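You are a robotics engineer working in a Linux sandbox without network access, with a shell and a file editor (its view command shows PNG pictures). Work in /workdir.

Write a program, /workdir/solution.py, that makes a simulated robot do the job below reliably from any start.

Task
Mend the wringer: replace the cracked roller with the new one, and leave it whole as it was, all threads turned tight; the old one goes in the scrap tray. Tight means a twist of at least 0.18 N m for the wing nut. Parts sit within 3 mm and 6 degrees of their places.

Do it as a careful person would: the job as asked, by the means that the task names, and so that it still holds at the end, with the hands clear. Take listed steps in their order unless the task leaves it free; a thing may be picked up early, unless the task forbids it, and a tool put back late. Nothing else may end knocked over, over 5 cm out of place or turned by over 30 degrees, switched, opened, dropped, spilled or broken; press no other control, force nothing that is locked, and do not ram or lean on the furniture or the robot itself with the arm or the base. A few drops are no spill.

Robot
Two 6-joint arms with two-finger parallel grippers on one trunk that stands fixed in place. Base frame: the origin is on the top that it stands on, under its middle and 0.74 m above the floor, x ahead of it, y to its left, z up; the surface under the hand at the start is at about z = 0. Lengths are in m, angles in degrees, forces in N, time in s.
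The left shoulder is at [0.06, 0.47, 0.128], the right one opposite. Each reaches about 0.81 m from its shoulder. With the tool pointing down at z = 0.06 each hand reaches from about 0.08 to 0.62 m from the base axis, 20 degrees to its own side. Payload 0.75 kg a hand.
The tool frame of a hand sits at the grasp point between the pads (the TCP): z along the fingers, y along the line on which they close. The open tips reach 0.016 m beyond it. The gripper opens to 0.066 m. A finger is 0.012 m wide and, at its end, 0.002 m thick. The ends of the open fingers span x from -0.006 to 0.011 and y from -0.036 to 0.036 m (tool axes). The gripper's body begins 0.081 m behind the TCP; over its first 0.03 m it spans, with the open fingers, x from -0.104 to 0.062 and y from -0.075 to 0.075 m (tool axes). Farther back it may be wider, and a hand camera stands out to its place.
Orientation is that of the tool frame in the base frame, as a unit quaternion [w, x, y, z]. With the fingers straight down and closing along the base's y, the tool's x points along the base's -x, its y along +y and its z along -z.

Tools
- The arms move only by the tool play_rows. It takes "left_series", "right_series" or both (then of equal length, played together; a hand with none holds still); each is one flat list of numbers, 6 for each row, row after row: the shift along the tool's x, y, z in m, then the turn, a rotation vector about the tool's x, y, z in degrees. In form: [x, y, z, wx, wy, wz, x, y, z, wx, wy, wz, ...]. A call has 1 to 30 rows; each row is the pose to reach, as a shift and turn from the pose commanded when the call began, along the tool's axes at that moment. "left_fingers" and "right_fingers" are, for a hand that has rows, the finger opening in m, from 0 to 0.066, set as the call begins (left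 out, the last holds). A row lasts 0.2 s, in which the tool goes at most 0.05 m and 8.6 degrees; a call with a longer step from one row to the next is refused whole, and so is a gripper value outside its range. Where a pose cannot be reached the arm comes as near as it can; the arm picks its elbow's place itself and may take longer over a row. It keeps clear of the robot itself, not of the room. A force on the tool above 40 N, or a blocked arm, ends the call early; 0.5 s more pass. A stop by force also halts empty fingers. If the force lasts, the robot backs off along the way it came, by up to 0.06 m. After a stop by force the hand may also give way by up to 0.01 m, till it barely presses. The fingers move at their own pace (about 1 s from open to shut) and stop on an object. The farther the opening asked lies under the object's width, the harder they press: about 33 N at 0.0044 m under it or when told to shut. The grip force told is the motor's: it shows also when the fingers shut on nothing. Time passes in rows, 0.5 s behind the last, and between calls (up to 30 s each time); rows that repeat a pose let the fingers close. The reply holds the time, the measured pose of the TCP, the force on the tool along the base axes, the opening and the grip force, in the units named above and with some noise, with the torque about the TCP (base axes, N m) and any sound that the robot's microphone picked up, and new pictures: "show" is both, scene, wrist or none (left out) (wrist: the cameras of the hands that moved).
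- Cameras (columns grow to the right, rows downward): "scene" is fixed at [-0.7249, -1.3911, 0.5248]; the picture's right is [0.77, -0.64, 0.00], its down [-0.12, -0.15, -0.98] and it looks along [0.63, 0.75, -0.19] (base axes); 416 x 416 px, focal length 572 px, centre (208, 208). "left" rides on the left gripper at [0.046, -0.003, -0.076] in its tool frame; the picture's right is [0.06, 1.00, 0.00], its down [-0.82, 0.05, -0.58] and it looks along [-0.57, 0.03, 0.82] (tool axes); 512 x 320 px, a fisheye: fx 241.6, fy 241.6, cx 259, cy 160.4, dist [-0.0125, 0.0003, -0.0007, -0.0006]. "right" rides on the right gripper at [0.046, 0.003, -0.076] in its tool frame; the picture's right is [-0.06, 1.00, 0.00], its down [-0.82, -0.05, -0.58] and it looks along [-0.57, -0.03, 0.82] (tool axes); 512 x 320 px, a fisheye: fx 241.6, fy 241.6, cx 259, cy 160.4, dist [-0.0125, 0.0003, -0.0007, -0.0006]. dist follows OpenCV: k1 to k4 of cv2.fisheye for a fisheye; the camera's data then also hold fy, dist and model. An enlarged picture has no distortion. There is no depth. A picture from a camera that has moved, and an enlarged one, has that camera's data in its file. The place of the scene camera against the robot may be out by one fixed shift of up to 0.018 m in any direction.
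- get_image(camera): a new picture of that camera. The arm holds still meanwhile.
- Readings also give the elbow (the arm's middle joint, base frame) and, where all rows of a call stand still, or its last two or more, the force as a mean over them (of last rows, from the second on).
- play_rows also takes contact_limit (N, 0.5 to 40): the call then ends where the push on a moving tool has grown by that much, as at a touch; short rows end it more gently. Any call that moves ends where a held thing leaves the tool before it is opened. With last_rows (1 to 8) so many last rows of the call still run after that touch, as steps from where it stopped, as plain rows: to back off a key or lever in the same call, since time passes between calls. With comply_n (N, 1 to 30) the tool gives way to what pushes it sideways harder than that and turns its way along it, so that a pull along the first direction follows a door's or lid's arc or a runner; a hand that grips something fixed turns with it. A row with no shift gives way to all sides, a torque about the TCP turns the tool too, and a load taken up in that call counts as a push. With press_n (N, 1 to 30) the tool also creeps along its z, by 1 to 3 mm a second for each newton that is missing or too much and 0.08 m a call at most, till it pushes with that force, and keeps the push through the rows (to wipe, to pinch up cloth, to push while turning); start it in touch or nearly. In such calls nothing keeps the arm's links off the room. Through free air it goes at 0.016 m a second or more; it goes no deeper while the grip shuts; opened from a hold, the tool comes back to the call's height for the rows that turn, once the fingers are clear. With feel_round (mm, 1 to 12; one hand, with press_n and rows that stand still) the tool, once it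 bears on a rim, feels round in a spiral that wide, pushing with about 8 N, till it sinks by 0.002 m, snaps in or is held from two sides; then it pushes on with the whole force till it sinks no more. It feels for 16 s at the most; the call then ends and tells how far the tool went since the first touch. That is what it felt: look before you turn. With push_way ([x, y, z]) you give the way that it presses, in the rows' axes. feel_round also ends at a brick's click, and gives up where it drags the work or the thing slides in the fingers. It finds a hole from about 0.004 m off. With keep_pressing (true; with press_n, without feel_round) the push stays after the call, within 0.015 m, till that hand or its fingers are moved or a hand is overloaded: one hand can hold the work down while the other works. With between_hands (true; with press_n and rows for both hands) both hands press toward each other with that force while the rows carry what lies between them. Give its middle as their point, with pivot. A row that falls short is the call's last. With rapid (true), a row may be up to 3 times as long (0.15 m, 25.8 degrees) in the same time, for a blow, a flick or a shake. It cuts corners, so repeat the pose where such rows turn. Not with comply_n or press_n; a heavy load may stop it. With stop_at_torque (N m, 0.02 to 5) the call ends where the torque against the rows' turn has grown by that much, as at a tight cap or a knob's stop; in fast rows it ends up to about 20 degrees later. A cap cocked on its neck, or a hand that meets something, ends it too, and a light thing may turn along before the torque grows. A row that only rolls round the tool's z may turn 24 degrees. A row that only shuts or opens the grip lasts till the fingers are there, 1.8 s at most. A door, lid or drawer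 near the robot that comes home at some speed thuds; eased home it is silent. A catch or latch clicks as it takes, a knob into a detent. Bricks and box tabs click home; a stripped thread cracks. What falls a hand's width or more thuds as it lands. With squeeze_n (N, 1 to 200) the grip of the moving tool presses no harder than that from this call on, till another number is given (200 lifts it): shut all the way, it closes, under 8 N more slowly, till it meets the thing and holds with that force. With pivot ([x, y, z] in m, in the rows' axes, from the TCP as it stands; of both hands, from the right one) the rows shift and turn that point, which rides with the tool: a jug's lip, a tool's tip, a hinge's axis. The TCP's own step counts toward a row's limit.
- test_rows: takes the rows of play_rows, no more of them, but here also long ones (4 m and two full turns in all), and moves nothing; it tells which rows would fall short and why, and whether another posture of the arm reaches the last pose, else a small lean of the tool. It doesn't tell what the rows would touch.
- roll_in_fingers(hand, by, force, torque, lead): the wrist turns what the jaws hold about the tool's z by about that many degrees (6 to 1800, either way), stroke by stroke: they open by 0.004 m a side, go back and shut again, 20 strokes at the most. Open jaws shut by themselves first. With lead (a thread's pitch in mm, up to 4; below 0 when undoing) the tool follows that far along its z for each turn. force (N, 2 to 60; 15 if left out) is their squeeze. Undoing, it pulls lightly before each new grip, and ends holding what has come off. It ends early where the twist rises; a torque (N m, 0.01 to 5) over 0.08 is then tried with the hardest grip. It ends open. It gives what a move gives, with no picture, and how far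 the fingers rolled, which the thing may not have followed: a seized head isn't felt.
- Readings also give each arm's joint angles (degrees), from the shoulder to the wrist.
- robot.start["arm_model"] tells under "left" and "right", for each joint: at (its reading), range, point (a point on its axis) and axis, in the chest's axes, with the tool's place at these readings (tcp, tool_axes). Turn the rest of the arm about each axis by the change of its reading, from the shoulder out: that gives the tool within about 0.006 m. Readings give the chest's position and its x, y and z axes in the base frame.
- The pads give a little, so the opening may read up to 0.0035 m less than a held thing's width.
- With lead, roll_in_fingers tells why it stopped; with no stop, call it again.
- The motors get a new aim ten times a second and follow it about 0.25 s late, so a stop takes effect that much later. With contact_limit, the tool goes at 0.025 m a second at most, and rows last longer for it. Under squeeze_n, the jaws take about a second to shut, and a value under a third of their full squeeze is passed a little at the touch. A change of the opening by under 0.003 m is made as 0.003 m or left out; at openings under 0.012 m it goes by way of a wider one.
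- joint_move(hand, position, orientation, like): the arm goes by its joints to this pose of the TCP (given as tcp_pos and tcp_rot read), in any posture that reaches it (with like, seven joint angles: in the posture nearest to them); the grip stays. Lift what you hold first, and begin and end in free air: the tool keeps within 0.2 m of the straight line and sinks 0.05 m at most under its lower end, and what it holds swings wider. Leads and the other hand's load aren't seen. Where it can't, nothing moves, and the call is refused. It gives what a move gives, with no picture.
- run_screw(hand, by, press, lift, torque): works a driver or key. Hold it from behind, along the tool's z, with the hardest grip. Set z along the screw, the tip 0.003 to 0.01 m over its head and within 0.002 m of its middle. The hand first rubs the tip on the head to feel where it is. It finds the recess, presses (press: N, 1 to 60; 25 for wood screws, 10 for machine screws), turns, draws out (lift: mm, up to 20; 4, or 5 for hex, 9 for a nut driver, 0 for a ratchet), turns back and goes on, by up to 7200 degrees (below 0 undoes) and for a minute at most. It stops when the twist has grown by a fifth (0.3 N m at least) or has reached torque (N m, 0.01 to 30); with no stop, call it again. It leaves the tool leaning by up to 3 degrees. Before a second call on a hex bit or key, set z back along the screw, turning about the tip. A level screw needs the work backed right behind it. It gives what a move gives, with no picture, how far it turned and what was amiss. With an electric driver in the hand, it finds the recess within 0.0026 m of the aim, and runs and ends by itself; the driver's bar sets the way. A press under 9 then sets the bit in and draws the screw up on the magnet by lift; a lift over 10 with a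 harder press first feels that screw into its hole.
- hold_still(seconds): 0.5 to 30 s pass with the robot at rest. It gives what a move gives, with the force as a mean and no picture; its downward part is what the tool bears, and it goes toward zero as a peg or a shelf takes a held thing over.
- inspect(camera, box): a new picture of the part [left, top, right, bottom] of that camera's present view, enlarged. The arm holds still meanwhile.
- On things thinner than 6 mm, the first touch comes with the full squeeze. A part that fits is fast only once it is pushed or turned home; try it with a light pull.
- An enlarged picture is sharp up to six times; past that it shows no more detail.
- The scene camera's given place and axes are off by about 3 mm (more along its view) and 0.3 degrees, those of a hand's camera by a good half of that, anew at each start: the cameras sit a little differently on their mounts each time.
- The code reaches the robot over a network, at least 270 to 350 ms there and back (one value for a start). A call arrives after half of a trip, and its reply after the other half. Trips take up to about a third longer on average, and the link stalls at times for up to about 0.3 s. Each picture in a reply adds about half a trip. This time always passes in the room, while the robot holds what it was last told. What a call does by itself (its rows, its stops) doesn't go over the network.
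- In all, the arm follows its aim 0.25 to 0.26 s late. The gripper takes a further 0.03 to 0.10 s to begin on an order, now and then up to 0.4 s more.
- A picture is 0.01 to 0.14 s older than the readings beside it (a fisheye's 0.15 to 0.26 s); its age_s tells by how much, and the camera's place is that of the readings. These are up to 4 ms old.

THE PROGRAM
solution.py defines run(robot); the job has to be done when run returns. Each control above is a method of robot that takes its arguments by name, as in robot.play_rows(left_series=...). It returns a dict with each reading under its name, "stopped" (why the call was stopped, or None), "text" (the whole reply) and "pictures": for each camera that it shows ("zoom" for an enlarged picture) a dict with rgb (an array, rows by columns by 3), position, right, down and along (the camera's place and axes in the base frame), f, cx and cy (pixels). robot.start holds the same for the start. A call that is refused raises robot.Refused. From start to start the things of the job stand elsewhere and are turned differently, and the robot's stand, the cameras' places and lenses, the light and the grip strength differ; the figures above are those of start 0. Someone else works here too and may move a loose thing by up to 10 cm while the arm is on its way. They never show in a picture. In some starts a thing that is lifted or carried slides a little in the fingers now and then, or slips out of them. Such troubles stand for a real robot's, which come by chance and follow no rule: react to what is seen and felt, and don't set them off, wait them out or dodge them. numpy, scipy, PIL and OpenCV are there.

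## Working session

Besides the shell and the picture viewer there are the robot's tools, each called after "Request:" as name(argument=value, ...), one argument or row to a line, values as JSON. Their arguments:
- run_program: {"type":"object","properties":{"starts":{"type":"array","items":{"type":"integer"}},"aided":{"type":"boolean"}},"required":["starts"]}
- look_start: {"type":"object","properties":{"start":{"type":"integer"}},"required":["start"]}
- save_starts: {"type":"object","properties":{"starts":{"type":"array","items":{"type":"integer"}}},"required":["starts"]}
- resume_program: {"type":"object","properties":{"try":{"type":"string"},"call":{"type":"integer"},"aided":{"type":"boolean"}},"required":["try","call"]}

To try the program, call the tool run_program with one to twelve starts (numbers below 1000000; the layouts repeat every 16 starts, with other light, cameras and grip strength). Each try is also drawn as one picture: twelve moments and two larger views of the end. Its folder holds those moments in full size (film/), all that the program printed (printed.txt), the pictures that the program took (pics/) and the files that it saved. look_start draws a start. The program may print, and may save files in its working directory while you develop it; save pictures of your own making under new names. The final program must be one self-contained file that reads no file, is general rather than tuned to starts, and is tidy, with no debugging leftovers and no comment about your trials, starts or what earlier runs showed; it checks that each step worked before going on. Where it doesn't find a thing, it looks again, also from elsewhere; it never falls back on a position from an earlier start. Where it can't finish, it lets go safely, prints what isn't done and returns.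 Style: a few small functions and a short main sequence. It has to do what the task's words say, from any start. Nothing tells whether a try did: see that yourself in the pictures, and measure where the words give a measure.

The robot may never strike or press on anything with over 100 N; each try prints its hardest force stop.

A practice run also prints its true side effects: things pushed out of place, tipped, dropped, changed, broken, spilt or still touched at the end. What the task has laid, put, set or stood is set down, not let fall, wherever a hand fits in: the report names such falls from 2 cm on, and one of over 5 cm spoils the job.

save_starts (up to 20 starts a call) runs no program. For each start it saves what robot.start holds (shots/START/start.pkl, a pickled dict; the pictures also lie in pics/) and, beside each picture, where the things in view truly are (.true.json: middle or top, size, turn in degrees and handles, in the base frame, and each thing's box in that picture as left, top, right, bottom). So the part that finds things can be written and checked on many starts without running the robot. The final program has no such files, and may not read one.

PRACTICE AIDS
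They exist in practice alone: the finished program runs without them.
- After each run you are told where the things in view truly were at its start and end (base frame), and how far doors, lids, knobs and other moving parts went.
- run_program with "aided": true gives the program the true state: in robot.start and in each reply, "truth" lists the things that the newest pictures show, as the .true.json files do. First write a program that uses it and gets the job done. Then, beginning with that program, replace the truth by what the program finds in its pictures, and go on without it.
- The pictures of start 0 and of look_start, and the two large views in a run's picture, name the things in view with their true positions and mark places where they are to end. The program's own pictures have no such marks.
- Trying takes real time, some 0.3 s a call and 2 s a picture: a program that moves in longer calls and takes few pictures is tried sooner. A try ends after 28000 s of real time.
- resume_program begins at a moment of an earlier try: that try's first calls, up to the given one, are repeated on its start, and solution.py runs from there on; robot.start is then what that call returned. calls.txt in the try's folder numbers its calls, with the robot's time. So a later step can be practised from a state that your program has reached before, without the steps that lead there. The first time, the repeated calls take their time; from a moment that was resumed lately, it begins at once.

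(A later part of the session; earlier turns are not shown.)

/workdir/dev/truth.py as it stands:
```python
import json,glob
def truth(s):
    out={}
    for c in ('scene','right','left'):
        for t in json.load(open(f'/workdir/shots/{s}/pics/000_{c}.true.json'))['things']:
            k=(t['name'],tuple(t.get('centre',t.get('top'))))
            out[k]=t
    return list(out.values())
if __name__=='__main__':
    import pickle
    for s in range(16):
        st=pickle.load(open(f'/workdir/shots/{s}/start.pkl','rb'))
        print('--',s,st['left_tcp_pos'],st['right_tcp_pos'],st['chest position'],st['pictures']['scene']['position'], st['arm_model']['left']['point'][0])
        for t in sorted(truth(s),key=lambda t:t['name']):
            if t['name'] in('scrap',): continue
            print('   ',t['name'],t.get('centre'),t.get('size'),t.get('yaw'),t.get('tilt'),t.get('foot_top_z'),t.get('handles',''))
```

```bash
cd /workdir/dev/src; cat e_bench.py f_moves.py
```

```text
# ---------------------------------------------------------------- the bench

OPEN = 66


def on_wringer(T):
    return T[2, 3] > 90


def on_floor(T, things):
    """The pose T, raised from the table onto the floor of a thing where there is one."""
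    depth = cast(things, np.array([*T[:2, 3], 9]), np.array([[0, 0, -1]]))[0][0]
    return raised(T, max(0, 9 - depth))


class Part(Thing):
    """A part of the wringer.

    depth: how far it sits in its seat; chamfer: how far outward the seat's mouth lies;
    point: where the fingers take it; width: what they then read.
    sides, leans and shifts vary the grip; rolls and turns leave the part looking the same.
    tilts: the tilts in the fingers that the hand's own camera can tell apart.
    falls: the spins and tilts with which it may lie after a fall; waists: where the fingers may then take it.
    """
    sides, leans, shifts, rolls, turns, falls = (90, -90), (0,), (0,), (0,), (0,), ()
    chamfer, mass, tilts = 0, .05, (0, 8, -8, 16, -16)

    def __init__(self, name, solids, seat):
        super().__init__(solids, pose(seat))
        self.name, self.seat, self.points = name, self.T, skin(solids, 4 if self.small else 8)
        self.rests = [self.resting(np.eye(3)), *(self.resting(rot([0, tilt * s, 0]) @ rot([0, 0, spin]))
                                                  for spin, tilt in self.falls for s in (1, -1))]
        self.perches = [self.seat]

    def resting(self, R):
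        """The pose, turned by R, in which it touches the table round the origin."""
        points = self.points @ R.T
        return pose(-(points.min(0) + points.max(0) * (1, 1, 0)) / (2, 2, 1), R)

    @property
    def fitted(self):
        return on_wringer(self.T)

    @property
    def toppled(self):
        return self.small and tilt_of(self.T) > 40

    def grips(self):
        """The proper tool poses, in the part's frame."""
        return [upright((0, shift, self.point[1]), side) @ down((self.point[0], 0, 0), 0, lean)
                for side, lean, shift in product(self.sides, self.leans, self.shifts)]

    def makeshift_grips(self):
        """Tool poses that would hold a small part as it lies, with the fingertips just off what it lies on."""
        x, y, _ = self.T[:3, 2 * self.toppled]
        floor, grips = apply(self.T, self.points)[:, 2].min(), []
        for waist, turn, lean in product(self.waists, range(0, 360, 90), (0, 15, -15, 30, -30, 45, -45)):
            middle, angle = apply(self.T, (0, 0, waist)), np.radians(abs(lean))
            depth = (min(middle[2] - floor - .5, 10) - 5 * np.sin(angle)) / np.cos(angle)
            grips.append(inv(self.T) @ down(middle, np.degrees(np.arctan2(y, x)) + turn, lean) @ pose([-3, 0, depth - 16]))
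        return grips

    def between(self, grip):
        """From where to where the part reaches between the fingers."""
        x, y, z = apply(inv(grip), self.points).T
        y = np.append(y[(np.abs(x - 3) < 9) & (z < 16)], 0)
        return np.array([y.min(), y.max()])

    def opening(self, grip, room):
        return min(OPEN, round(2 * np.abs(self.between(grip)).max()) + room)

    def alike(self, T):
        """The poses that come to the same as T."""
        return [T @ pose(R=rot([0, 0, turn]) @ rot([0, roll, 0])) for roll in self.rolls for turn in self.turns]

    def lift(self, T):
        """How far to raise it from T to have it clear."""
        return 14 + self.depth * on_wringer(T)


class Nut(Part):
    depth, point, width, sides, turns = STUD_TOP - BAR_TOP, (1, 17), 16.5, (90,), (0, 180)
    falls, waists, tilts = ((0, 118), (15, 90), (-15, 90)), (12, 5), (0,)

    def __init__(self, name, y):
        super().__init__(name, nut_shape(), (0, y, BAR_TOP))
        self.perches = [upright((0, y, THREAD_START), yaw) for yaw in range(0, 180, 20)]


class Bar(Part):
    depth, point, width, leans, mass = STUD_TOP - BAR_TOP + 16, (2.5, 12), 33.3, (0, 10, -10, 20, -20), .15


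class Bearing(Part):
    depth, chamfer, point, width, leans = 23.5, .6, (2.5, 47), 16.5, (0, 10, -10)
    falls, waists = ((0, 90), (90, 90), (0, 60), (90, 60)), (40, 13)


class Roller(Part):
    depth, point, width, mass = 30.5, (1, 3), 44, .45
    sides, leans, shifts = (90,), (0, 10, -10, 20, -20), (0, 12, -12, 24, -24)
    rolls, turns = (0, 10, -10, 20, -20, 30, -30), (0, 180)


class Bench:
    """The arms, and what is known of the things on the table."""

    def __init__(self, robot):
        self.arms = [Arm(robot, 'left', 1), Arm(robot, 'right', -1)]
        self.body, self.frame, self.tray = Thing(robot_shape()), Thing(frame_shape()), Thing(tray_shape())
        self.nuts = [Nut(f'{arm.name} wing nut', STUD_Y * arm.side) for arm in self.arms]
        self.bearings = [Bearing(f'{arm.name} bearing', bearing_shape(), (0, 131.5 * arm.side, 104)) for arm in self.arms]
        self.bar = Bar('pressure bar', bar_shape(), (0, 0, BAR_TOP - 8))
        self.old = Roller('cracked roller', roller_shape('cracked'), (0, 0, 102))
        self.new = Roller('new roller', roller_shape('cream'), (0, 0, 102))
        self.things = [self.body, self.frame, *self.nuts, *self.bearings, self.bar, self.old]
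        self.tray.name, self.bare, self.reserved = 'scrap tray', None, {self.new: self.new}

    def other(self, arm):
        return self.arms[arm is self.arms[0]]

    def nearest(self, T):
        return min(self.arms, key=lambda arm: arm.stretch(down(T[:3, 3])))

    def holder(self, part):
        return next((arm for arm in self.arms if arm.part is part), None)

    def others(self, *left_out):
        return [thing for thing in self.things if thing not in left_out]

    def around(self, arm, *left_out):
        """What an arm sees and has to avoid."""
        return [*self.others(*left_out), Thing(hand_shape(self.other(arm).opening), self.other(arm).tool)]

    def look(self, arm):
        """A picture, which also calibrates the arm where it shows the wringer."""
        view = arm.look()
        arm.calibrate(view, [self.frame], self.around(arm, self.frame))
        if arm.part:
            arm.part.T = arm.tool @ arm.hold
        return view

    def refit(self, arm, view, thing, spread, guesses=(np.zeros(6),), frame=None):
        """Moves the thing to where the view shows it, starting from guessed motions; tells whether it is there."""
        frame, around, fits = upright(thing.T[:3, 3], heading(thing.T)) if frame is None else frame, self.around(arm, thing), []
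        for guess in guesses:
            if not fits or fits[0].share < .7:
                fits.append(Fit(view, [thing.at(frame @ twist(guess) @ inv(frame) @ thing.T)], around, frame, spread, 12))
        best = max(fits, key=lambda fit: fit.share + .1 * (fit is fits[0]))
        print('   fit', thing.name, gap(best.T, thing.T), '%.2f %d' % (best.share, best.count), *['%.2f' % f.share for f in fits[:9] if len(fits) > 1])  # DEV
        DEV.fit(self, arm, view, thing, best)  # DEV
        if best.share > .45:
            thing.T = best.T
        return best.share > .45

    def search(self, thing, views, guesses=()):
        """Moves the thing to where the views show it, at a guess or on the table; tells whether it is there."""
        others, best, found = self.others(thing), 2, False
        likely = [(on_floor(T, others), score) for T, score in Evidence(views, others, (50, 0), (340, 620)).best(thing, 8)]
        for T, weight in [(T, .9) for T in guesses] + likely:
            tilt = 6 if thing.small and tilt_of(T) > 40 else 1
            spread = [12, 12, 1.5 if thing.small else 3, tilt, tilt, 8]
            fits = [Fit(view, [thing.at(T)], others, pose(T[:3, 3]), spread, 12) for view in views]
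            scores = [weight ** 3 * fit.count * (fit.share - .45) for fit in fits]
            sum(scores) > 0 and print('     try', T[:3, 3], T[:3, 2], round(heading(T)), '%.2f %.1f' % (weight, sum(scores)), [(int(f.count), round(float(f.share), 2)) for f in fits])  # DEV
            if sum(scores) > best:
                best, thing.T, found = sum(scores), fits[np.argmax(scores)].T, True
        print('   search', thing.name, best, thing.T[:3, 3], thing.T[:3, 2], heading(thing.T))  # DEV
        return found
# ---------------------------------------------------------------- planning

OVERVIEWS = [(300, 170), (210, 110), (260, 380), (420, 490)]
APPROACH = 45


def overview(arm, number):
    x, y = OVERVIEWS[number]
    return arm.base @ down((x, y * arm.side, 300), 0, -12)


def ways(arm, start, goal, clear):
    """Corner poses of ways from start to goal: straight across or round by the front, low and short ones first."""
    found, heights = [], range(0, 301, 15)
    columns = [[T for T in (raised(end, max(0, z - end[2, 3])) for z in heights) if clear(T)] for end in (start, goal)]
    for z in sorted({T[2, 3] for column in columns for T in column}) if all(columns) else ():
        A, B = (min(column, key=lambda T: abs(T[2, 3] - z)) for column in columns)
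        between, top = arm.line(A, B, 10), max(A[2, 3], B[2, 3])
        found.append((A[2, 3] + B[2, 3], [A, B]))
        for turned, y in product((.5, 0, 1), (0, 150, 300)):
            corner = pose((-120, y * arm.side, top), between[int(turned * (len(between) - 1))][:3, :3])
            found.append((2 * top + 100 + (norm(gap(corner, A)[:3]) + norm(gap(corner, B)[:3])) / 10, [A, corner, B]))
    return [way for _, way in sorted(found, key=lambda f: f[0])]


def travel(bench, arm, goal, **options):
    """Moves the hand, and what it holds, along a clear way."""
    start, around, points = arm.tool, bench.around(arm, arm.part), hand_points(round(arm.opening) if arm.part else OPEN)
    if (np.abs(gap(goal, start))[[0, 1, 3, 4, 5]] < (8, 8, 3, 3, 5)).all():
        return arm.move(goal, step=15, **options)
    if arm.part:
        points = np.vstack([points, apply(arm.hold, arm.part.points)])

    def clear(T):
        swept = apply(T, points)
        return 170 < arm.stretch(T) < REACH + 8 - margin / 2 and swept[:, 2].min() > 12 and clear_of(swept, around, margin)

    for margin in (14, 9, 5, 1):
        for way in ways(arm, start, goal, clear):
            if all(clear(T) for A, B in zip(way, way[1:]) for T in arm.line(A, B, 15)):
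                print('   travel', arm.name, margin, [T[:3, 3].round().tolist() for T in way])  # DEV
                stops = [B for A, B in zip([start, *way], [*way, goal]) if norm(gap(A, B)) > .01]
                return arm.move(*stops, step=20 if arm.part else 35, **options)
    raise Trouble(f'the {arm.name} hand has no clear way')


def retire(bench, arm):
    if np.abs(gap(arm.tool, overview(arm, 2))).max() > 25:
        travel(bench, arm, overview(arm, 2))


def effort(arm, part, T, grip):
    """How awkward the grip is with the part at T: a tilted hand, a twisted wrist, a stretched arm."""
    tool = T @ grip
    return ((180 - tilt_of(tool)) / 10 + abs(arm.wrist(tool) - arm.bearing(tool)) / 400 * on_wringer(T)
            + max(0, arm.stretch(raised(tool, part.lift(T))) - 560) / 8)


def easiest(bench, arm, part, poses, grip, margin, room):
    """Of some poses of the part, the easiest one at which the opened hand has space for this grip, or None."""
    hand = np.vstack([hand_points(part.opening(grip, room)), hand_points(part.opening(grip, 0))])
    for T in sorted(poses, key=lambda T: round(effort(arm, part, T, grip), 2)):
        tool = T @ grip
        points, stations = apply(tool, hand), (tool, raised(tool, part.lift(T)), backed(tool, APPROACH))
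        if (max(map(arm.stretch, stations)) < REACH and points[hand[:, 2] < -40, 2].min() > margin + 5
                and clear_of(points, bench.others(part), margin) and all(map(arm.reaches, stations))):
            return T


def plan(bench, part, goals, makeshift):
    """The easiest arm, grip and opening to bring the part to one of the goals. A round part is turned to suit."""
    def cost(arm, grip):
        ends = sum(min(effort(arm, part, T, grip) for T in poses) for poses in (starts, goals[:16]))
        return ends + abs(grip[1, 3]) / 8 + arm.stretch(part.T @ grip) / 300

    starts, grips = ([part.T], part.makeshift_grips()) if makeshift else (part.alike(part.T), part.grips())
    options = sorted(product(bench.arms, grips), key=lambda option: cost(*option))
    for (margin, room), (arm, grip) in product(((10, 26), (6, 26), (3, 26), (3, 12), (0, 12), (-2, 8)), options):
        start = easiest(bench, arm, part, starts, grip, margin, room)
        if start is not None and easiest(bench, arm, part, goals, grip, max(0, margin), 26) is not None:
            part.T = start
            print('  plan', part.name, arm.name, makeshift, margin, room, 'tilt %.0f' % (180 - tilt_of(start @ grip)), grip[:3, 3].round(), part.between(grip).round())  # DEV
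            return arm, grip, part.opening(grip, room)
    raise Trouble(f'no hand can move the {part.name}')


def parking(bench, part, R=np.eye(3)):
    """Poses of the part, turned by R, on bare table and clear of all else; the handiest first."""
    def free(T):
        points = apply(T, part.points)
        return (all(200 + margin < arm.stretch(down(T[:3, 3])) < REACH - 20 for arm in arms)
                and norm(gap(T, bench.body.T)[:2]) > 175 and bench.bare.at(points, 'table').min() > .35
                and clear_of(points, bench.others(part), margin) and clear_of(points, reserved, margin + 12))

    carrier, rest = bench.holder(part) or bench.nearest(part.T), part.resting(R)
    reserved = [thing for owner, thing in bench.reserved.items() if owner is not part]
    yaws = range(0, 360, 45) if tilt_of(rest) > 1 or part.toppled else (0, 90, 180, 270) if part.small else (0, 30, -30, 90, -90)
    spots = [upright((x, y, 0), yaw) @ rest for x in range(-220, 200, 20) for y in range(-500, 500, 20) for yaw in yaws]
    spots.sort(key=lambda T: norm([T[0, 3] + 110, T[1, 3] - 1.7 * part.seat[1, 3], wrap(heading(T), 180) * (not part.toppled)]))
    for arms, margin in product(({carrier, bench.nearest(part.seat)}, {carrier}), (38, 28, 18)):
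        found = list(islice(filter(free, spots), 20 * len(yaws)))
        if len(found) > len(yaws):
            break
    if not found:
        raise Trouble(f'there is no room for the {part.name}')
    return found


# ---------------------------------------------------------------- looking

SPINS = [(0, 0, 0, 0, 0, spin) for spin in (0, 22, -22, 90)]


def survey(bench):
    """Views of the whole table."""
    views = []
    for arm, number in product(bench.arms, range(len(OVERVIEWS))):
        travel(bench, arm, overview(arm, number), opening=OPEN)
        views.append(bench.look(arm))
    return views


def glance(bench, T):
    """Two crossed views from over a place."""
    arm = bench.nearest(T)
    retire(bench, bench.other(arm))
    views, around = [], bench.around(arm)
    for turn in (-45, 45):
        for back, z in product(np.linspace(0, 1, 11), (200, 250, 300)):
            x, y, _ = T[:3, 3] + back * (overview(arm, 0)[:3, 3] - T[:3, 3])
            post = down((x, y, z), arm.bearing(down(T[:3, 3])) + turn)
            if arm.reaches(post) and clear_of(apply(post, hand_points(OPEN)), around, 40):
                travel(bench, arm, post, opening=OPEN)
                views.append(bench.look(arm))
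                break
    return views


def look_for(bench, thing, place):
    """Looks for a thing round a place; it takes views of the whole table to show the ends of a long one."""
    views = glance(bench, place)
    for view, other in product(views, bench.others(thing, bench.body, bench.frame)):
        if not other.small and not on_wringer(other.T):
            bench.refit(bench.nearest(place), view, other, [4, 4, .5, .1, .1, 2])
    return bench.search(thing, views if thing.small else views + survey(bench), (thing.T, *thing.perches))


def find_again(bench, thing):
    """Looks for a thing that may have been moved or have fallen: where it was, and then ever farther off."""
    places = [pose((x, y, 0)) for x in (-170, 90) for y in range(-450, 451, 225)]
    for place in (thing.T, *sorted(places, key=lambda T: norm(gap(T, thing.T)[:2]))):
        if look_for(bench, thing, place) and (norm(gap(thing.T, place)[:2]) < 100 or look_for(bench, thing, thing.T)):
            return
    raise Trouble(f'the {thing.name} is nowhere to be seen')


def measure(bench, arm):
    """Finds how the part sits in the fingers; tells whether it saw that."""
    part, view = arm.part, bench.look(arm)
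    slips, tilt = [(0, 0, z, 0, tilt, 0) for z, tilt in product((0, 6, 12), part.tilts)], max(.5, max(part.tilts) / 4)
    seen = bench.refit(arm, view, part, [3, .7, 2, .7, tilt, 6 if part.small else .5], slips, view.tool)
    if part.small:
        bench.refit(arm, arm.look(zoom=[176, 50, 336, 210]), part, [1.5, .5, 1, .5, tilt / 2, 8], frame=view.tool)
    arm.hold = inv(arm.tool) @ part.T
    return seen


def watch(bench, arm):
    """Has the other hand look at the end of a long part over the wringer; tells whether it saw it.

    What is amiss along the part is put down to the grip, and the rest to the arm.
    """
    helper, part = bench.other(arm), arm.part
    post = down((-15, 215 * helper.side, part.seat[2, 3] + 100 if part is bench.bar else 235), 0, 6)
    if np.abs(gap(helper.tool, post)).max() > 15:
        travel(bench, helper, post)
    guesses = [(0, y, 0, 0, 0, 0) for y in (0, 7, -7, 14, -14)]
    seen = bench.refit(helper, bench.look(helper), part, [2, 4, 1, 1, .2, .7], guesses, pose(part.T[:3, 3]))
    arm.errors[18:] += gap(part.T @ inv(arm.hold), arm.tool) * (1, 0, 1, 1, 1, 1)
    arm.hold = inv(arm.tool) @ part.T
    return seen


# ---------------------------------------------------------------- handling

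def shut_on(arm, part, T, makeshift):
    """Goes in to the tool pose T and shuts the fingers on the part."""
    opening = arm.opening
    arm.move(backed(T, 6), step=10)
    arm.move(T, step=4)
    arm.settle(T, .8, 2)
    error = gap(arm.tool, T)  # DEV
    arm.grip(0)
    print('   shut', part.name, error, arm.opening, arm.value('contact_force'))  # DEV
    if not (arm.opening > 2 if makeshift else abs(arm.opening - part.width) < 3.5):
        back_off(arm, opening)
        raise Lost(f'the fingers did not get the {part.name}')
    arm.load(part)
    arm.hold[1, 3] -= part.between(inv(arm.hold)).mean()


def lift(bench, arm, makeshift):
    start, height = arm.tool, arm.part.lift(arm.part.T)
    end = backed(start, height + 16) if makeshift else raised(start, height)
    arm.move(nudge(start, gap(end, start) / 2), step=5, free=False)
    arm.move(end, step=5)
    measure(bench, arm)


def fetch(bench, part, goals, makeshift):
    """Picks the part up so that it can go to one of the goals."""
    for _ in range(3):
        arm, grip, opening = plan(bench, part, goals, makeshift)
        retire(bench, bench.other(arm))
        travel(bench, arm, backed(part.T @ grip, APPROACH), opening=opening)
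        expected, view, tilt = part.T, bench.look(arm), 4 if part.toppled else .2 if part.small else 1.7
        if not (part.fitted or bench.refit(arm, view, part, [5, 5, 3, tilt, tilt, 6], SPINS) or makeshift):
            raise Lost(f'the {part.name} is not where it was')
        if np.abs(gap(part.T, expected)).max() < 7:
            shut_on(arm, part, part.T @ grip, makeshift)
            lift(bench, arm, makeshift)
            return arm
    raise Lost(f'the {part.name} keeps moving')


def lower(arm, T, start):
    """Lowers the hand from a height over the tool pose T till it bears on something."""
    for height in (*np.linspace(start, 0, int(start / 8) + 2)[1:], -3, -5, -7, -9, -11, -14):
        arm.move(raised(T, height), step=3, free=False)
        print('   lower %.1f' % height, gap(arm.tool, raised(T, height))[:3], arm.value('contact_force'))  # DEV
        if gap(arm.tool, T)[2] - height > (5.5 if height >= 0 else 4) + 6 * arm.part.mass:
            return


def set_down(bench, arm, goals):
    """Brings the held part to rest at one of the goals."""
    part = arm.part
    choices = (easiest(bench, arm, part, goals, inv(arm.hold), margin, 26) for margin in (10, 6, 3, -2))
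    goal = next((T for T in choices if T is not None), None)
    if goal is None:
        raise Trouble(f'the {arm.name} hand has nowhere to put the {part.name}')
    fitting = on_wringer(goal)
    entrance = part.depth + part.seat[2, 3] - goal[2, 3] if fitting else 26 * (part is bench.old)
    aim = pose([0, np.sign(goal[1, 3]) * part.chamfer * fitting, 0]) @ goal
    travel(bench, arm, raised(aim, entrance + 14) @ inv(arm.hold))
    for look in (measure,) if not fitting else (measure, measure) if part.small else (measure, watch, watch):
        if not look(bench, arm) and fitting:
            raise Trouble(f'the {part.name} cannot be made out in the hand')
        above = raised(aim, entrance + 14) @ inv(arm.hold)
        if arm.stretch(above) > REACH + 3:
            raise Trouble(f'the {part.name} has slid in the fingers')
        arm.settle(raised(above, -7), .6 if fitting else 2)
    lower(arm, aim @ inv(arm.hold), entrance + 7)
    DEV.lowered(bench, arm, goal)  # DEV
    if fitting and not part.small:
        measure(bench, arm)
    print('  set down', part.name, gap(part.T, goal), 'stretch %.0f tilt %.0f' % (arm.stretch(above), 180 - tilt_of(above)))  # DEV
    if not (np.abs(gap(part.T, goal)) < ((6, 6, max(3, entrance / 3), 3.5, 3.5, 6) if fitting else 12)).all():
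        arm.move(above, step=5, free=False)
        raise Trouble(f'the {part.name} did not go home')


def back_off(arm, opening):
    arm.grip(opening)
    arm.move(backed(arm.tool, APPROACH), step=10)


def release(bench, arm):
    """Lets go of the part and makes sure that it stays."""
    part, opening = arm.part, min(OPEN, arm.opening + 28)
    arm.load(None)
    arm.relax()
    back_off(arm, opening)
    if part.small and not part.toppled and not part.fitted:
        part.T = upright((*part.T[:2, 3], 0), heading(part.T))
    view = bench.look(arm)
    if not bench.refit(arm, view, part, [1, 2, 1, .3, .3, 2] if part.fitted else [4, 4, 2, .3, .3, 8]) and not part.fitted:
        raise Lost(f'the {part.name} did not stay where it was put')


def detour(bench, part, failures):
    """Where the part has to go first, if anywhere.

    One that has toppled is tipped back onto its foot, or else moved as it lies to where the hand has room for that.
    After three failures, a part is put down to be taken anew.
    """
    if part.toppled:
        tip = rot(unit(np.cross(part.T[:3, 2], (0, 0, 1))) * (0 if failures % 2 else min(90, tilt_of(part.T))))
        return parking(bench, part, tip @ part.T[:3, :3])
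    return parking(bench, part) if failures % 4 == 3 else None


def bring(bench, part, goals, finish=release):
    """Takes the part to one of the poses that the function `goals` gives."""
    failures = 0
    for _ in range(24):
        try:
            stops = detour(bench, part, failures)
            places = stops or goals(bench, part)
            if not (stops or part.fitted or bench.holder(part)) and any(norm(gap(part.T, T)[:3]) < 30 for T in places):
                return
            arm = bench.holder(part) or fetch(bench, part, places, bool(stops) and part.small and not part.fitted)
            set_down(bench, arm, places)
            if not stops:
                return finish(bench, arm)
            release(bench, arm)
            find_again(bench, part)
            failures = 0
        except Lost as trouble:
            print(trouble)
            DEV.trouble(bench, trouble)  # DEV
            find_again(bench, part)
            failures = 0
        except Trouble as trouble:
            print(trouble)
            DEV.trouble(bench, trouble)  # DEV
            failures += 1
    raise Trouble(f'the {part.name} could not be moved')
```

```bash
cd /workdir/dev; cat src/g_job.py; cat dbg.py drops.py; cat t36.py t35.py
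```

```text
# ---------------------------------------------------------------- wing nuts

UNDO, DO_UP = 1, -1


def nut_grip(arm, nut, way):
    """The grip on the hub that leaves the longest stroke that way."""
    middle = arm.bearing(down(nut.T[:3, 3])) - 75 * way
    yaw = middle + wrap(heading(nut.T) + 90 - middle, 180)
    return upright((*nut.T[:2, 3], max(BAR_TOP + 2.3, nut.T[2, 3]) + nut.point[1]), yaw) @ down((nut.point[0], 0, 0))


def take_nut(bench, arm, nut, way):
    """Grips the nut on its stud."""
    height = nut.T[2, 3]
    bench.refit(arm, bench.look(arm), nut, [1.5, 1.5, .3, .3, .3, 20], SPINS)
    nut.T = upright((*nut.T[:2, 3], height), heading(nut.T))
    T = nut_grip(arm, nut, way)
    arm.move(T, step=8)
    arm.settle(T, .8, 2)
    error = gap(arm.tool, T)[:3]  # DEV
    arm.grip(0)
    print('  take', nut.name, '%.1f' % height, round(heading(nut.T)), error, arm.opening)  # DEV
    nut.T = upright((*nut.seat[:2, 3], height), heading(nut.T))
    return abs(arm.opening - nut.width) < 3.5


def stroke(arm, nut, way):
    """Turns the gripped nut by up to half a turn; tells whether it went all the way without coming tight."""
    start, before, T = arm.command, arm.wrist(arm.tool), nut.T
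    angle = min(180, 165 - way * (before - arm.bearing(arm.tool)))
    rows = [start @ twist([0, 0, 0, 0, 0, -way * a]) for a in np.linspace(0, angle, 9 if way == UNDO else 13)[1:]]
    done = arm.play(rows) if way == UNDO else arm.play(rows, stop_at_torque=.25)
    turned = arm.wrist(arm.tool) - before
    nut.T = T @ twist([0, 0, max(turned / 360 * PITCH, BAR_TOP - T[2, 3]), 0, 0, turned])
    print('   stroke %.0f' % turned, arm.value('wrist_torque'), arm.value('contact_force'))  # DEV
    return done


def comes_off(arm):
    """Pulls lightly on the gripped nut; one that is on its thread holds the hand back."""
    start, height = arm.command, arm.tool[2, 3]
    for pull, rise in ((8, .8), (14, 5)):
        if not arm.play([raised(start, pull)] * 2):
            return False
        print('   pull', pull, '%.1f' % (arm.tool[2, 3] - height), arm.value('contact_force'))  # DEV
        if arm.tool[2, 3] - height < rise or arm.value('contact_force')[2] < -8:
            arm.play([start])
            return False
    return True


def wind_back(arm, nut, way):
    """Opens the fingers and turns the hand back over the nut for the next stroke."""
    arm.grip(60)
    start, angle = raised(arm.command, 10), arm.wrist(nut_grip(arm, nut, way)) - arm.wrist(arm.tool)
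    arm.play([start @ twist([0, 0, 0, 0, 0, -a]) for a in (0, angle / 2, angle)])


def unscrew(bench, nut):
    arm = bench.arms[bench.nuts.index(nut)]
    travel(bench, arm, raised(nut_grip(arm, nut, UNDO), 30), opening=60)
    for _ in range(30):
        if take_nut(bench, arm, nut, UNDO):
            stroke(arm, nut, UNDO)
            hold = inv(arm.tool) @ nut.T
            if nut.T[2, 3] > THREAD_START - 1.5 and comes_off(arm):
                nut.T = arm.tool @ hold
                arm.load(nut)
                return put_aside(bench, nut)
        wind_back(arm, nut, UNDO)
    raise Trouble(f'the {nut.name} does not come off')


def start_thread(bench, arm):
    """Gives the nut that rests on its stud a first half turn, and makes sure that the thread has taken it."""
    nut = arm.part
    arm.play([raised(arm.lead(arm.read, arm.q), -2)])
    stroke(arm, nut, DO_UP)
    if comes_off(arm):
        raise Trouble(f'the thread did not take the {nut.name}')
    arm.load(None)
    nut.T = upright((*nut.seat[:2, 3], THREAD_START - PITCH / 2), heading(nut.T))


def on_stud(bench, nut):
    place = (*nut.seat[:2, 3], THREAD_START)
    return [upright(place, bench.arms[bench.nuts.index(nut)].bearing(down(place)) + 15)]


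def screw_on(bench, nut):
    arm = bench.arms[bench.nuts.index(nut)]
    bring(bench, nut, on_stud, start_thread)
    stops = 0
    for _ in range(30):
        wind_back(arm, nut, DO_UP)
        if take_nut(bench, arm, nut, DO_UP):
            stops = 0 if stroke(arm, nut, DO_UP) else stops + 1
            if stops == 2 and nut.T[2, 3] < BAR_TOP + 2:
                nut.T[2, 3] = BAR_TOP
                return back_off(arm, 60)
    raise Trouble(f'the {nut.name} does not come tight')


# ---------------------------------------------------------------- the job

def find_wringer(bench, arm):
    """Looks for the wringer, and makes its frame the arm's world."""
    whole = Thing([Solid(s.colour, apply(t.T, s.points)) for t in (bench.frame, bench.bar, bench.old) for s in t.solids],
                  yaws=range(-60, 61, 4))
    for number in range(len(OVERVIEWS)):
        arm.move(overview(arm, number), opening=OPEN)
        view = arm.look()
        fits = [Fit(view, [whole.at(T)], [], pose(view.tool[:3, 3]), [15, 15, 8, 4, 4, 6], 24)
                for T, _ in Evidence([view], [bench.body], (350, 0), (330, 600)).best(whole, 5)]
        for fit in sorted(fits, key=lambda fit: -fit.share):
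            print('wringer', arm.name, fit.T[:3, 3], ['%.2f %d' % (f.share, f.count) for f in fits])  # DEV
            if fit.share > .6 and fit.count > 300:
                arm.rebase(inv(upright((*fit.T[:2, 3], 0), heading(fit.T))))
                return arm.learn(arm.effects(arm.read, arm.q, camera=True), gap(inv(fit.T) @ view.tool, arm.tool), np.eye(6))
    raise Trouble(f'the {arm.name} camera does not find the wringer')


def calibrate(bench, arm):
    """Calibrates the arm by several views of the wringer and of its own fingers."""
    y, known, views, seen = STUD_Y * arm.side, [bench.frame, bench.bar, bench.old], [], 0
    for T in (arm.tool, down((-40, y, 270)), down((0, y, 235), -90 * arm.side), down((0, y, 235), 180), down((0, y, 235))):
        arm.move(T)
        views.append(arm.look())
        seen += arm.calibrate(views[-1], known, bench.nuts + bench.bearings)
        arm.adopt_base()
    if seen < 3:
        raise Trouble(f'the {arm.name} camera does not make out the wringer')
    arm.calibrate_mount(views)


def get_ready(bench):
    """Calibrates the arms on the wringer and finds the loose things."""
    for arm in bench.arms:
        arm.move(overview(arm, 2), opening=OPEN)
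    for arm in bench.arms:
        find_wringer(bench, arm)
        calibrate(bench, arm)
        arm.move(overview(arm, 2))
    bench.body.T = bench.arms[0].base
    views = survey(bench)
    for thing in (Thing(leaflet_shape(), yaws=range(-40, 41, 3)), bench.tray, Thing(cradle_shape()), bench.new):
        if bench.search(thing, views) or bench.search(thing, views + survey(bench)):
            bench.things.append(thing)
    if bench.tray not in bench.things or bench.new not in bench.things:
        raise Trouble('the scrap tray or the new roller is nowhere to be seen')
    bench.bare = Evidence(views, bench.things, (0, 0), (420, 700))
    bench.bare.level(0, 'table')  # DEV
    bench.bare.maps = []  # DEV
    bench.reserved[bench.bar] = bench.bar.at(parking(bench, bench.bar)[0])


def put_aside(bench, part):
    bring(bench, part, parking)


def in_seat(bench, part):
    return part.alike(part.seat)


def put_in(bench, part):
    bring(bench, part, in_seat)


def in_tray(bench, roller):
    """Looks where the tray now is, and gives the roller's poses in it."""
    arm, tray = bench.holder(roller), bench.tray
    if arm:
        bench.search(tray, [bench.look(arm)], [tray.T])
    else:
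        find_again(bench, tray)
    return roller.alike(tray.T @ pose([0, 0, 27]))


def scrap(bench, roller):
    for _ in range(4):
        bring(bench, roller, in_tray)
        if norm(gap(roller.T, in_tray(bench, roller)[0])[:3]) < 30:
            return
    raise Trouble(f'the {roller.name} is not in the tray')


def inspect_work(bench):
    """Makes sure that the parts which show are still in their places."""
    for arm, nut in zip(bench.arms, bench.nuts):
        views = glance(bench, nut.T)
        for part in (bench.new, bench.bar, nut):
            guesses = SPINS if part.small else SPINS[:1]
            seen = any(bench.refit(arm, view, part, [2, 2, 1, .3, .3, 20 * part.small + .5], guesses) for view in views)
            print('   final', part.name, seen, gap(part.T, part.seat))  # DEV
            if not seen or norm(gap(part.T, part.seat)[:3]) > 5:
                raise Trouble(f'the {part.name} does not seem to be in its place')


def steps(bench):
    return [('finding the things', get_ready),
            *((f'taking off the {nut.name}', unscrew, nut) for nut in bench.nuts),
            *((f'taking out the {part.name}', put_aside, part) for part in (bench.bar, *bench.bearings)),
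            ('scrapping the cracked roller', scrap, bench.old),
            *((f'putting in the {part.name}', put_in, part) for part in (bench.new, *bench.bearings, bench.bar)),
            *((f'screwing on the {nut.name}', screw_on, nut) for nut in bench.nuts),
            ('checking the work', inspect_work)]


def withdraw(bench, arm):
    """Puts down what the hand still holds, and takes the hand away."""
    if arm.part:
        with suppress(Trouble):
            set_down(bench, arm, parking(bench, arm.part))
    if arm.part:
        with suppress(Trouble):
            lower(arm, raised(arm.tool, -arm.part.T[2, 3]), arm.part.T[2, 3])
            release(bench, arm)
    with suppress(Trouble):
        if arm.opening < 40:
            back_off(arm, OPEN)
        retire(bench, arm)


def run(robot):
    bench = Bench(robot)
    todo = steps(bench)
    try:
        while todo:
            name, action, *arguments = todo[0]
            action(bench, *arguments)
            print('done:', todo.pop(0)[0])
    except (Trouble, robot.Refused) as trouble:
        print(f'{trouble}; not done:', ', '.join(name for name, *_ in todo))
    for arm in bench.arms:
        withdraw(bench, arm)
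"""dev: debugging helpers round sol.py"""
import sol,json,glob,time
from sol import *
from rec import Rec,load,checkpoint,restore
np.set_printoptions(precision=2,suppress=True,linewidth=170)
def draw(view,things,others=(),scale=2):
    im=np.clip(np.exp(view.log)-12,0,255).astype(np.uint8)[...,::-1]
    im=cv2.resize(im,None,fx=scale,fy=scale,interpolation=cv2.INTER_CUBIC)
    if things:
        P,u,N,s=outline(view,things,others)
        for p,a,b in zip(u,*s): cv2.circle(im,tuple(np.round(((p+.5)*scale-.5)*8).astype(int).tolist()),7,(255,0,255) if a!=b else (0,255,255),-1,cv2.LINE_AA,3)
    return im
def grid(ims,cols,out='/workdir/dev/m.png',h=None):
    H=h or max(i.shape[0] for i in ims)
    ims=[cv2.resize(i,(int(i.shape[1]*H/i.shape[0]),H),interpolation=cv2.INTER_AREA if H<i.shape[0] else cv2.INTER_CUBIC) for i in ims]
    W=max(i.shape[1] for i in ims); ims=[np.pad(i,((0,0),(0,W-i.shape[1]),(0,0))) for i in ims]
    while len(ims)%cols: ims.append(np.zeros_like(ims[0]))
    cv2.imwrite(out,np.vstack([np.hstack(ims[k:k+cols]) for k in range(0,len(ims),cols)]))
def picfile(f):
    p=json.load(open(f+'.json')); p['rgb']=cv2.imread(f+'.png')[...,::-1].copy(); return p
def zoom(robot,cam,base,X,name,half=36):
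    u=np.round(View(cam,base).project(np.array(X,float)))
    r=robot.inspect(camera='scene', box=[int(u[0]-half),int(u[1]-half),int(u[0]+half),int(u[1]+half)])
    cv2.imwrite(name+'.png', r['pictures']['zoom']['rgb'][..., ::-1])
def true(robot,base,name,cam='left'):
    return [(apply(base,np.array(t['centre'])*1000),t['yaw'],t.get('tilt')) for t in robot.get_image(camera=cam).get('truth',[]) if t['name']==name]
def replay(run,ck,lo,hi,src=None):
    """yields (n,arm,view,entry) for hand pictures, with the calibration of a checkpoint"""
    class R:
        def __getattr__(s,k): return lambda **kw: s.r
    rb=Rec.__new__(Rec); rb.r=R(); b=restore(rb,src or run,ck)[0]; fake=R()
    for a in b.arms.values(): a.robot=fake
    for e in load(run):
        if 'left_tcp_pos' in e['r']:
            for a in b.arms.values(): a.reply=e['r']
        if lo<=e['n']<=hi and e['name'] in('get_image','inspect') and e['kw']['camera']!='scene':
            a=b.arms[e['kw']['camera']]; fake.r=e['r']; yield e['n'],a,a.look(e['kw'].get('box')),b
class Dev:
    robot=None; nfit=0
    def fit(s,b,arm,view,thing,fit):
        if s.robot and (fit.share<.6 or not 'nut' in getattr(thing,'name','') or arm.part):
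            cv2.imwrite(f'fit_{s.robot.n:04d}.jpg',draw(view,[thing.at(fit.T)],b.around(arm,thing),1.5))
    def lowered(s,b,arm,goal): pass
    def trouble(s,b,t):
        print('!! at call',s.robot and s.robot.n,flush=True)
sol.DEV=DEV=Dev()
def convert(o,robot):
    """a bench of the present classes with the state of a pickled one"""
    class R: start=o.arms[0].robot_start
    b=Bench(R)
    new={t.name:t for t in [*b.nuts,*b.bearings,b.bar,b.old,b.new,b.tray]}
    for a,oa in zip(b.arms,o.arms):
        for key,v in vars(oa).items():
            if key not in('part','robot','chain'): setattr(a,key,v)
        a.chain=Chain(R.start,a.name,a.base); a.part=oa.part and new[oa.part.name]; a.robot=robot
    shapes={2:leaflet_shape,3:cradle_shape}
    b.things=[b.body,b.frame]; b.body.T=o.body.T
    for t in o.things[2:]:
        n=new.get(t.name) or Thing(shapes[len(t.solids)]()); n.T=t.T; b.things.append(n)
    b.bare=o.bare; b.reserved={b.new:b.new,b.bar:b.bar.at(o.reserved[o.bar].T)}
    return b
def restore(robot,run,name,old=restore):
    import pickle,rec
    o=old(robot,run,name); d=sorted(glob.glob(f'/workdir/runs/{run}*'))[0]
    if not hasattr(o.arms[0],'robot_start'): o.arms[0].robot_start=rec.unpack(pickle.load(open(d+'/log.pkl','rb'))['r'])
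    return o
def drive(robot,resume=None,upto=99,then=None):
    """runs the steps with checkpoints; resume=(run,k)"""
    DEV.robot=robot=Rec(robot); k=0; t=time.time()
    if resume:
        k=resume[1]; b=convert(restore(robot,resume[0],str(k)),robot); k=resume[2] if len(resume)>2 else k
        for a in b.arms: a.reply=robot.start
    else: b=Bench(robot)
    out=open('summary.txt','w')
    import contextlib,sys,traceback
    with open('detail.txt','w',buffering=1) as f, contextlib.redirect_stdout(f):
        try:
            for name,action,*args in steps(b)[k:upto]:
                print('##',k,name); action(b,*args); k+=1; checkpoint(robot,str(k),b)
            if then: then(b)
            for arm in b.arms: retire(b,arm)
        except Exception: traceback.print_exc(file=f)
    L=open('detail.txt').read().splitlines()
    print('reached step',k,'calls',robot.n,'real %.0f s'%(time.time()-t),'cpu %.0f'%time.process_time())
    print(' | '.join([l[:130] for l in L if l and l[0] not in ' #=' and not l.startswith('wringer')][-14:]).replace(' | !! at call',' @'))
class Replay:
    """fake robot: gives the logged replies in order"""
    class Refused(Exception): pass
    def __init__(s,run): s.L=load(run); s.start=s.L[0]['r']; s.k=0; s.n=s.L[0]['n']
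    def __getattr__(s,name):
        def call(**kw):
            s.k+=1; e=s.L[s.k]; s.n=e['n']; assert e['name']==name,(e['n'],e['name'],name); return e['r']
        return call
"""dev: lets parts fall at random places of their carries"""
from dbg import *
import random
class S: left=None; done=set(); rng=None; p=.6; only=None; count=0; span=520
play0,load0=Arm.play,Arm.load
def load(self,part):
    load0(self,part)
    key=part and (part.name,S.step())
    if part and key not in S.done:
        S.done.add(key); S.left=S.rng.uniform(10,S.span) if S.rng.random()<S.p and (S.only is None or any(w in part.name for w in S.only)) else None
    else: S.left=None
def play(self,commands,opening=None,**o):
    if self.part and S.left is not None and not o:
        last=self.command
        for k,T in enumerate(commands):
            S.left-=norm(gap(T,last)[:3]); last=T
            if S.left<0 and k<len(commands)-3:
                S.left=None; part=self.part
                if k: play0(self,commands[:k])
                self.part=None; print(f'DROP {part.name} at',part.T[:3,3].round(),'call',self.robot.n)
                play0(self,commands[k:k+3],min(66,self.opening+9)); self.part=part; part.T=self.tool@self.hold
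                self.part=None; play0(self,[self.command],0); self.part=part
                self.feel(); return False
    return play0(self,commands,opening,**o)
Arm.play,Arm.load=play,load
def install(robot,salt=0,p=.6,only=None,span=520):
    S.rng=random.Random(str(robot.start['left_tcp_pos'])+str(salt)); S.p=p; S.only=only; S.span=span; S.step=lambda: len(glob.glob('ck_*.pkl'))
from t35 import *
ims=[]
for f in sorted(glob.glob('cases/'+sys.argv[1]+'*')):
    b,p,V,at,T=get(f); out=io.StringIO(); p.T=upright((*at[:2],0))
    with contextlib.redirect_stdout(out): ok=b.search(p,V,(p.T,*p.perches))
    c=apply(p.T,(p.points.min(0)+p.points.max(0))/2)
    print(f[6:-4],p.name,'true',T and (T[0].round().tolist(),T[2]),'found',ok,c.round(),'%.0f'%np.degrees(np.arccos(p.T[2,2])),'%.0f'%float(out.getvalue().splitlines()[-1].split(p.name)[1].split()[0]))
    for failures in (0,1) if p.toppled else (0,3):
        t0=time.time()
        try:
            stops=detour(b,p,failures); T0=p.T; plan(b,p,stops or parking(b,p),bool(stops)); p.T=T0; print('     ',failures,'%.1fs'%(time.time()-t0)); break
        except Trouble as e: print('     ',failures,e,'%.1fs'%(time.time()-t0))
    for v in V:
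        u=(v.project(T[0] if T else c)*3).astype(int); im=np.pad(draw(v,[p],b.others(p),3),((400,400),(400,400),(0,0))); u=np.clip(u,-200,[1700,1150]); im=im[u[1]+310:u[1]+490,u[0]+310:u[0]+490].copy(); cv2.putText(im,f[7:9]+f[15:-4],(3,12),0,.4,(0,255,255)); ims.append(im)
grid(ims,8,h=180)
"""offline: cases of lost small parts -> /tmp/case_*.pkl (bench, part name, views, truth)"""
from t25 import *
import re,io,contextlib,os
def cases(run):
    d='/workdir/runs/'+run; k=0; out=[]; lines=open(d+'/detail.txt').read().splitlines()
    for i,l in enumerate(lines):
        if l.startswith('== checkpoint'): k=int(l.split()[2])
        m=re.match('the (.*(?:nut|bearing)) has slipped',l)
        if m: out.append((k,m[1],int(lines[i+1].split()[-1])))
    return out
def build(run):
    for k,name,n in cases(run):
        f=f'/workdir/dev/cases/{run}_{n}.pkl'
        if os.path.exists(f): continue
        b,rp,_=fresh(run,k); p=[t for t in b.things if t.name==name][0]; P=[e for e in rp.L if e['n']>n and e['name']=='get_image'][:2]
        if len(P)<2: continue
        with contextlib.redirect_stdout(io.StringIO()): V=views_at(b,rp.L,[e['n'] for e in P])
        o=np.array([t for t in rp.L[0]['r']['truth'] if t['name']=='pressure bar'][0]['centre'])*(1000,1000,0)
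        e=[e for e in rp.L if e['n']<=n and 'left_tcp_pos' in e['r']][-1]; a=b.arms[P[0]['kw']['camera']=='right']; at=np.array(e['r'][a.name+'_tcp_pos'])*1000-o
        others=[apply(t.T,t.points.mean(0)) for t in b.things if isinstance(t,Part) and t is not p]
        T=[(np.array(t['centre'])*1000-o,t['yaw'],t.get('tilt')) for e in P for t in e['r']['truth'] if name.split()[-1] in t['name']]
        T=[t for t in T if min(norm(t[0]-c) for c in others)>15]
        for x in b.arms: x.robot=None; x.reply={k:v for k,v in x.reply.items() if k not in('pictures','truth')}
        for v in V: v.log=v.log.astype(np.float16)
        pickle.dump((b,name,V,at,T[0] if T else None),open(f,'wb'))
def get(f):
    b,name,V,at,T=pickle.load(open(f,'rb'))
    for v in V: v.log=v.log.astype(np.float32)
    class R: start=pickle.load(open('/workdir/shots/0/start.pkl','rb'))
    for a in b.arms: a.robot_start=R.start
    chains=[a.chain for a in b.arms]; b=convert(b,None)
    for a,c in zip(b.arms,chains): a.chain=c
    return b,[t for t in b.things if t.name==name][0],V,at,T
if __name__=='__main__':
    os.makedirs('cases',exist_ok=True)
    for d in sorted(glob.glob('/workdir/runs/'+sys.argv[1])): build(os.path.basename(d))
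    print(sorted(os.listdir('cases')))
```

```bash
cd /workdir/dev; cat mock.py; time python3 t36.py 0 2>&1 | tail -70
```

```text
from dbg import *
import pickle,sys,io,contextlib,traceback
from truth import truth
class Fake:
    class Refused(Exception): pass
    def __init__(s,st): s.start=st; s.r=dict(st); s.rows=0; s.r['stopped']=None
    def play_rows(s,**kw):
        r=dict(s.r); r['stopped']=None
        for a in s.b.arms:
            if a.name+'_series' in kw:
                q=np.array(r[a.name+'_joint angles'])[Chain.JOINTS]; s.rows+=len(kw[a.name+'_series'])//6+2.5
                for row in np.reshape(kw[a.name+'_series'],(-1,6)):
                    T=a.command@twist(row*[1e3,1e3,1e3,1,1,1]); q=a.chain.inverse(T,q)
                    if (np.abs(q-a.chain.range.mean(1))>np.ptp(a.chain.range,axis=1)/2).any(): print('RANGE',a.name,q)
                B=inv(a.base)@T; r[a.name+'_tcp_pos']=B[:3,3]/1000; r[a.name+'_tcp_rot']=np.roll(Rotation.from_matrix(B[:3,:3]).as_quat(),1); r[a.name+'_joint angles']=np.insert(q,2,0)
                if a.name+'_fingers' in kw:
                    w=kw[a.name+'_fingers']
                    if w==0:
                        t=min((t for t in s.b.things if isinstance(t,Part)),key=lambda t:norm(apply(t.T,(0,0,t.point[1]))-T[:3,3])); w=t.width/1000
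                    r[a.name+'_grip_width']=w
        s.r=r; return r
class Bare:
    def __init__(s,base): s.B=inv(base)
    def at(s,P,c): P=apply(s.B,P); return 1.*((abs(P[:,1])<570)&(P[:,0]>60)&(P[:,0]<700))
def make(s):
    st=pickle.load(open(f'/workdir/shots/{s}/start.pkl','rb')); f=Fake(st); f.b=b=Bench(f); T={t['name']:t for t in truth(s)}
    c=np.array(T['pressure bar']['centre'])*1000; base=pose([-c[0],-c[1],0]); b.body.T=base; b.bare=Bare(base)
    for a in b.arms: a.rebase(base); a.give*=0
    def P(n,z=0,d=90): t=T[n]; return upright(apply(base,np.array(t['centre'])*1000)-(0,0,z),wrap(t['yaw']+d,180))
    b.new.T=P('new roller'); b.tray.T=P('scrap tray',15,0)
    b.things+=[b.new,b.tray,Thing(cradle_shape(),P('roller cradle',21)),Thing(leaflet_shape(),P('wringer leaflet',133))]
    class V: tool=np.eye(4)
    b.look=lambda arm:V; b.refit=b.search=lambda *a,**k:True
    for a in b.arms: a.look=lambda **k:V; a.move(overview(a,2))
    b.reserved.update({b.bar:b.bar.at(T) for T in parking(b,b.bar)[:1]}); return b
def low(arm,T,*a): arm.move(T); return 0
sol.lower=low
sol.find_again=lambda b,t: glance(b,t.T) if len(glance(b,t.T))==2 else print('FEW GLANCES')
real=sol.stroke
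def stroke(arm,nut,way):
    for a in [arm]: a.nut=nut
    if way<0 and nut.T[2,3]<173.1: return False
    real(arm,nut,way); return True
sol.stroke=stroke; sol.comes_off=lambda arm: arm.part is None and arm.nut.T[2,3]>180.5
def dry(b,verbose=False):
    out=[]; f=io.StringIO()
    with contextlib.redirect_stdout(f):
        try:
            for name,action,*args in steps(b)[1:-1]:
                t=time.time(); print('##',name); action(b,*args); print('## at',args[0].T[:3,3].round(),round(heading(args[0].T)),'%.1fs'%(time.time()-t))
            for n in b.nuts: sol.find_again(b,n)
        except Exception: traceback.print_exc(file=f)
    return f.getvalue().splitlines()
if __name__=='__main__':
    for s in map(int,sys.argv[2:]):
        t=time.time(); b=make(s); L=dry(b); print('=====',s,'%.0fs'%(time.time()-t),'robot %.0f s'%(b.arms[0].robot.rows*.2))
        for l in L:
            if sys.argv[1]=='v' and (l[0]!=' ' or 'plan' in l or 'Error' in l or 'File' in l) or l[0] not in ' #' or 'File' in l: print(l[:150])
021_start23_323 right bearing true ([172.0, -248.0, 10.0], 90) found True [ 173. -249.    9.] 91 26
      0 no hand can move the right bearing 4.1s
  plan right bearing right True 3 12 tilt 0 [-0.  6. 37.] [-8.  8.]
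      1 2.0s
021_start25_250 right wing nut true ([-56.0, -301.0, 13.0], 90) found True [ -56. -303.    9.] 90 17
  plan right wing nut right True -2 8 tilt 45 [ 4.  1. 14.] [-23.  23.]
      0 1.9s
021_start30_548 left wing nut true ([-21.0, 407.0, 7.0], 118) found True [-21. 408.   7.] 119 26
  plan left wing nut left True 10 26 tilt 45 [-12.  -0.  12.] [-23.  23.]
      0 1.1s
024_start17_312 left bearing true ([-1140.0, 347.0, -728.0], 90) found False [-221.  299.   26.] 0 2
  plan left bearing left False 10 26 tilt 0 [ 0. -2. 47.] [-9.  9.]
      0 0.6s
024_start18_306 left bearing true ([0.0, 131.0, 130.0], 0) found True [  0. 131. 130.] 0 18
  plan left bearing left False 6 26 tilt 10 [ 0. -2. 47.] [-9.  9.]
      0 0.5s
024_start19_150 left wing nut true ([-113.0, 250.0, 7.0], 118) found True [-113.  250.    8.] 117 18
      0 no hand can move the left wing nut 2.4s
  plan left wing nut left True -2 8 tilt 0 [-4. -0. -1.] [-23.  23.]
      1 1.8s
024_start24_153 left wing nut true ([-1.0, 413.0, 7.0], 118) found True [ -1. 413.   7.] 118 20
  plan left wing nut left True 3 12 tilt 45 [-10.   0.  18.] [-23.  23.]
      0 3.4s
024_start30_149 left wing nut true ([-10.0, 201.0, 11.0], 0) found True [-10. 201.  11.] 0 26
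      0 no hand can move the left wing nut 0.3s
      3 no hand can move the left wing nut 0.9s
024_start32_151 left wing nut true ([-65.0, 272.0, 16.0], 90) found True [-61. 272.   9.] 89 8
  plan left wing nut left True -2 8 tilt 45 [-4.  1. 20.] [-23.  23.]
      0 1.6s
024_start36_148 left wing nut true ([-32.0, 341.0, 7.0], 118) found True [-32. 341.   8.] 117 27
  plan left wing nut left True 3 12 tilt 45 [8. 0. 4.] [-23.  23.]
      0 1.8s
024_start38_258 right wing nut true ([-110.0, -196.0, 11.0], 0) found True [-111. -196.   11.] 0 39
  plan right wing nut right False 10 26 tilt 0 [ 0.  1. 17.] [-9.  9.]
      0 0.5s
024_start42_157 left wing nut true ([-179.0, 258.0, 11.0], 0) found True [-180.  260.   11.] 0 36
  plan left wing nut left False 10 26 tilt 0 [ 0.  1. 17.] [-9.  9.]
      0 0.5s
024_start42_340 right bearing true ([-143.0, -96.0, 25.0], 52) found False [-198. -104.   26.] 0 2
  plan right bearing right False 10 26 tilt 0 [ 0.  2. 47.] [-9.  9.]
      0 0.8s
024_start44_314 left bearing true ([-228.0, 351.0, 12.0], 90) found True [-226.  350.   13.] 88 10
      0 no hand can move the left bearing 2.6s
  plan left bearing left True 3 26 tilt 0 [ 6.  3. 13.] [-13.  39.]
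      1 1.5s
024_start47_152 left wing nut true ([-188.0, 102.0, 7.0], 118) found True [-186.  102.    7.] 118 7
      0 no hand can move the left wing nut 3.0s
  plan left wing nut left True 10 26 tilt 15 [ 3.  0. -2.] [-23.  23.]
      1 1.2s
real	1m56.762s
user	1m59.358s
sys	0m1.722s
```

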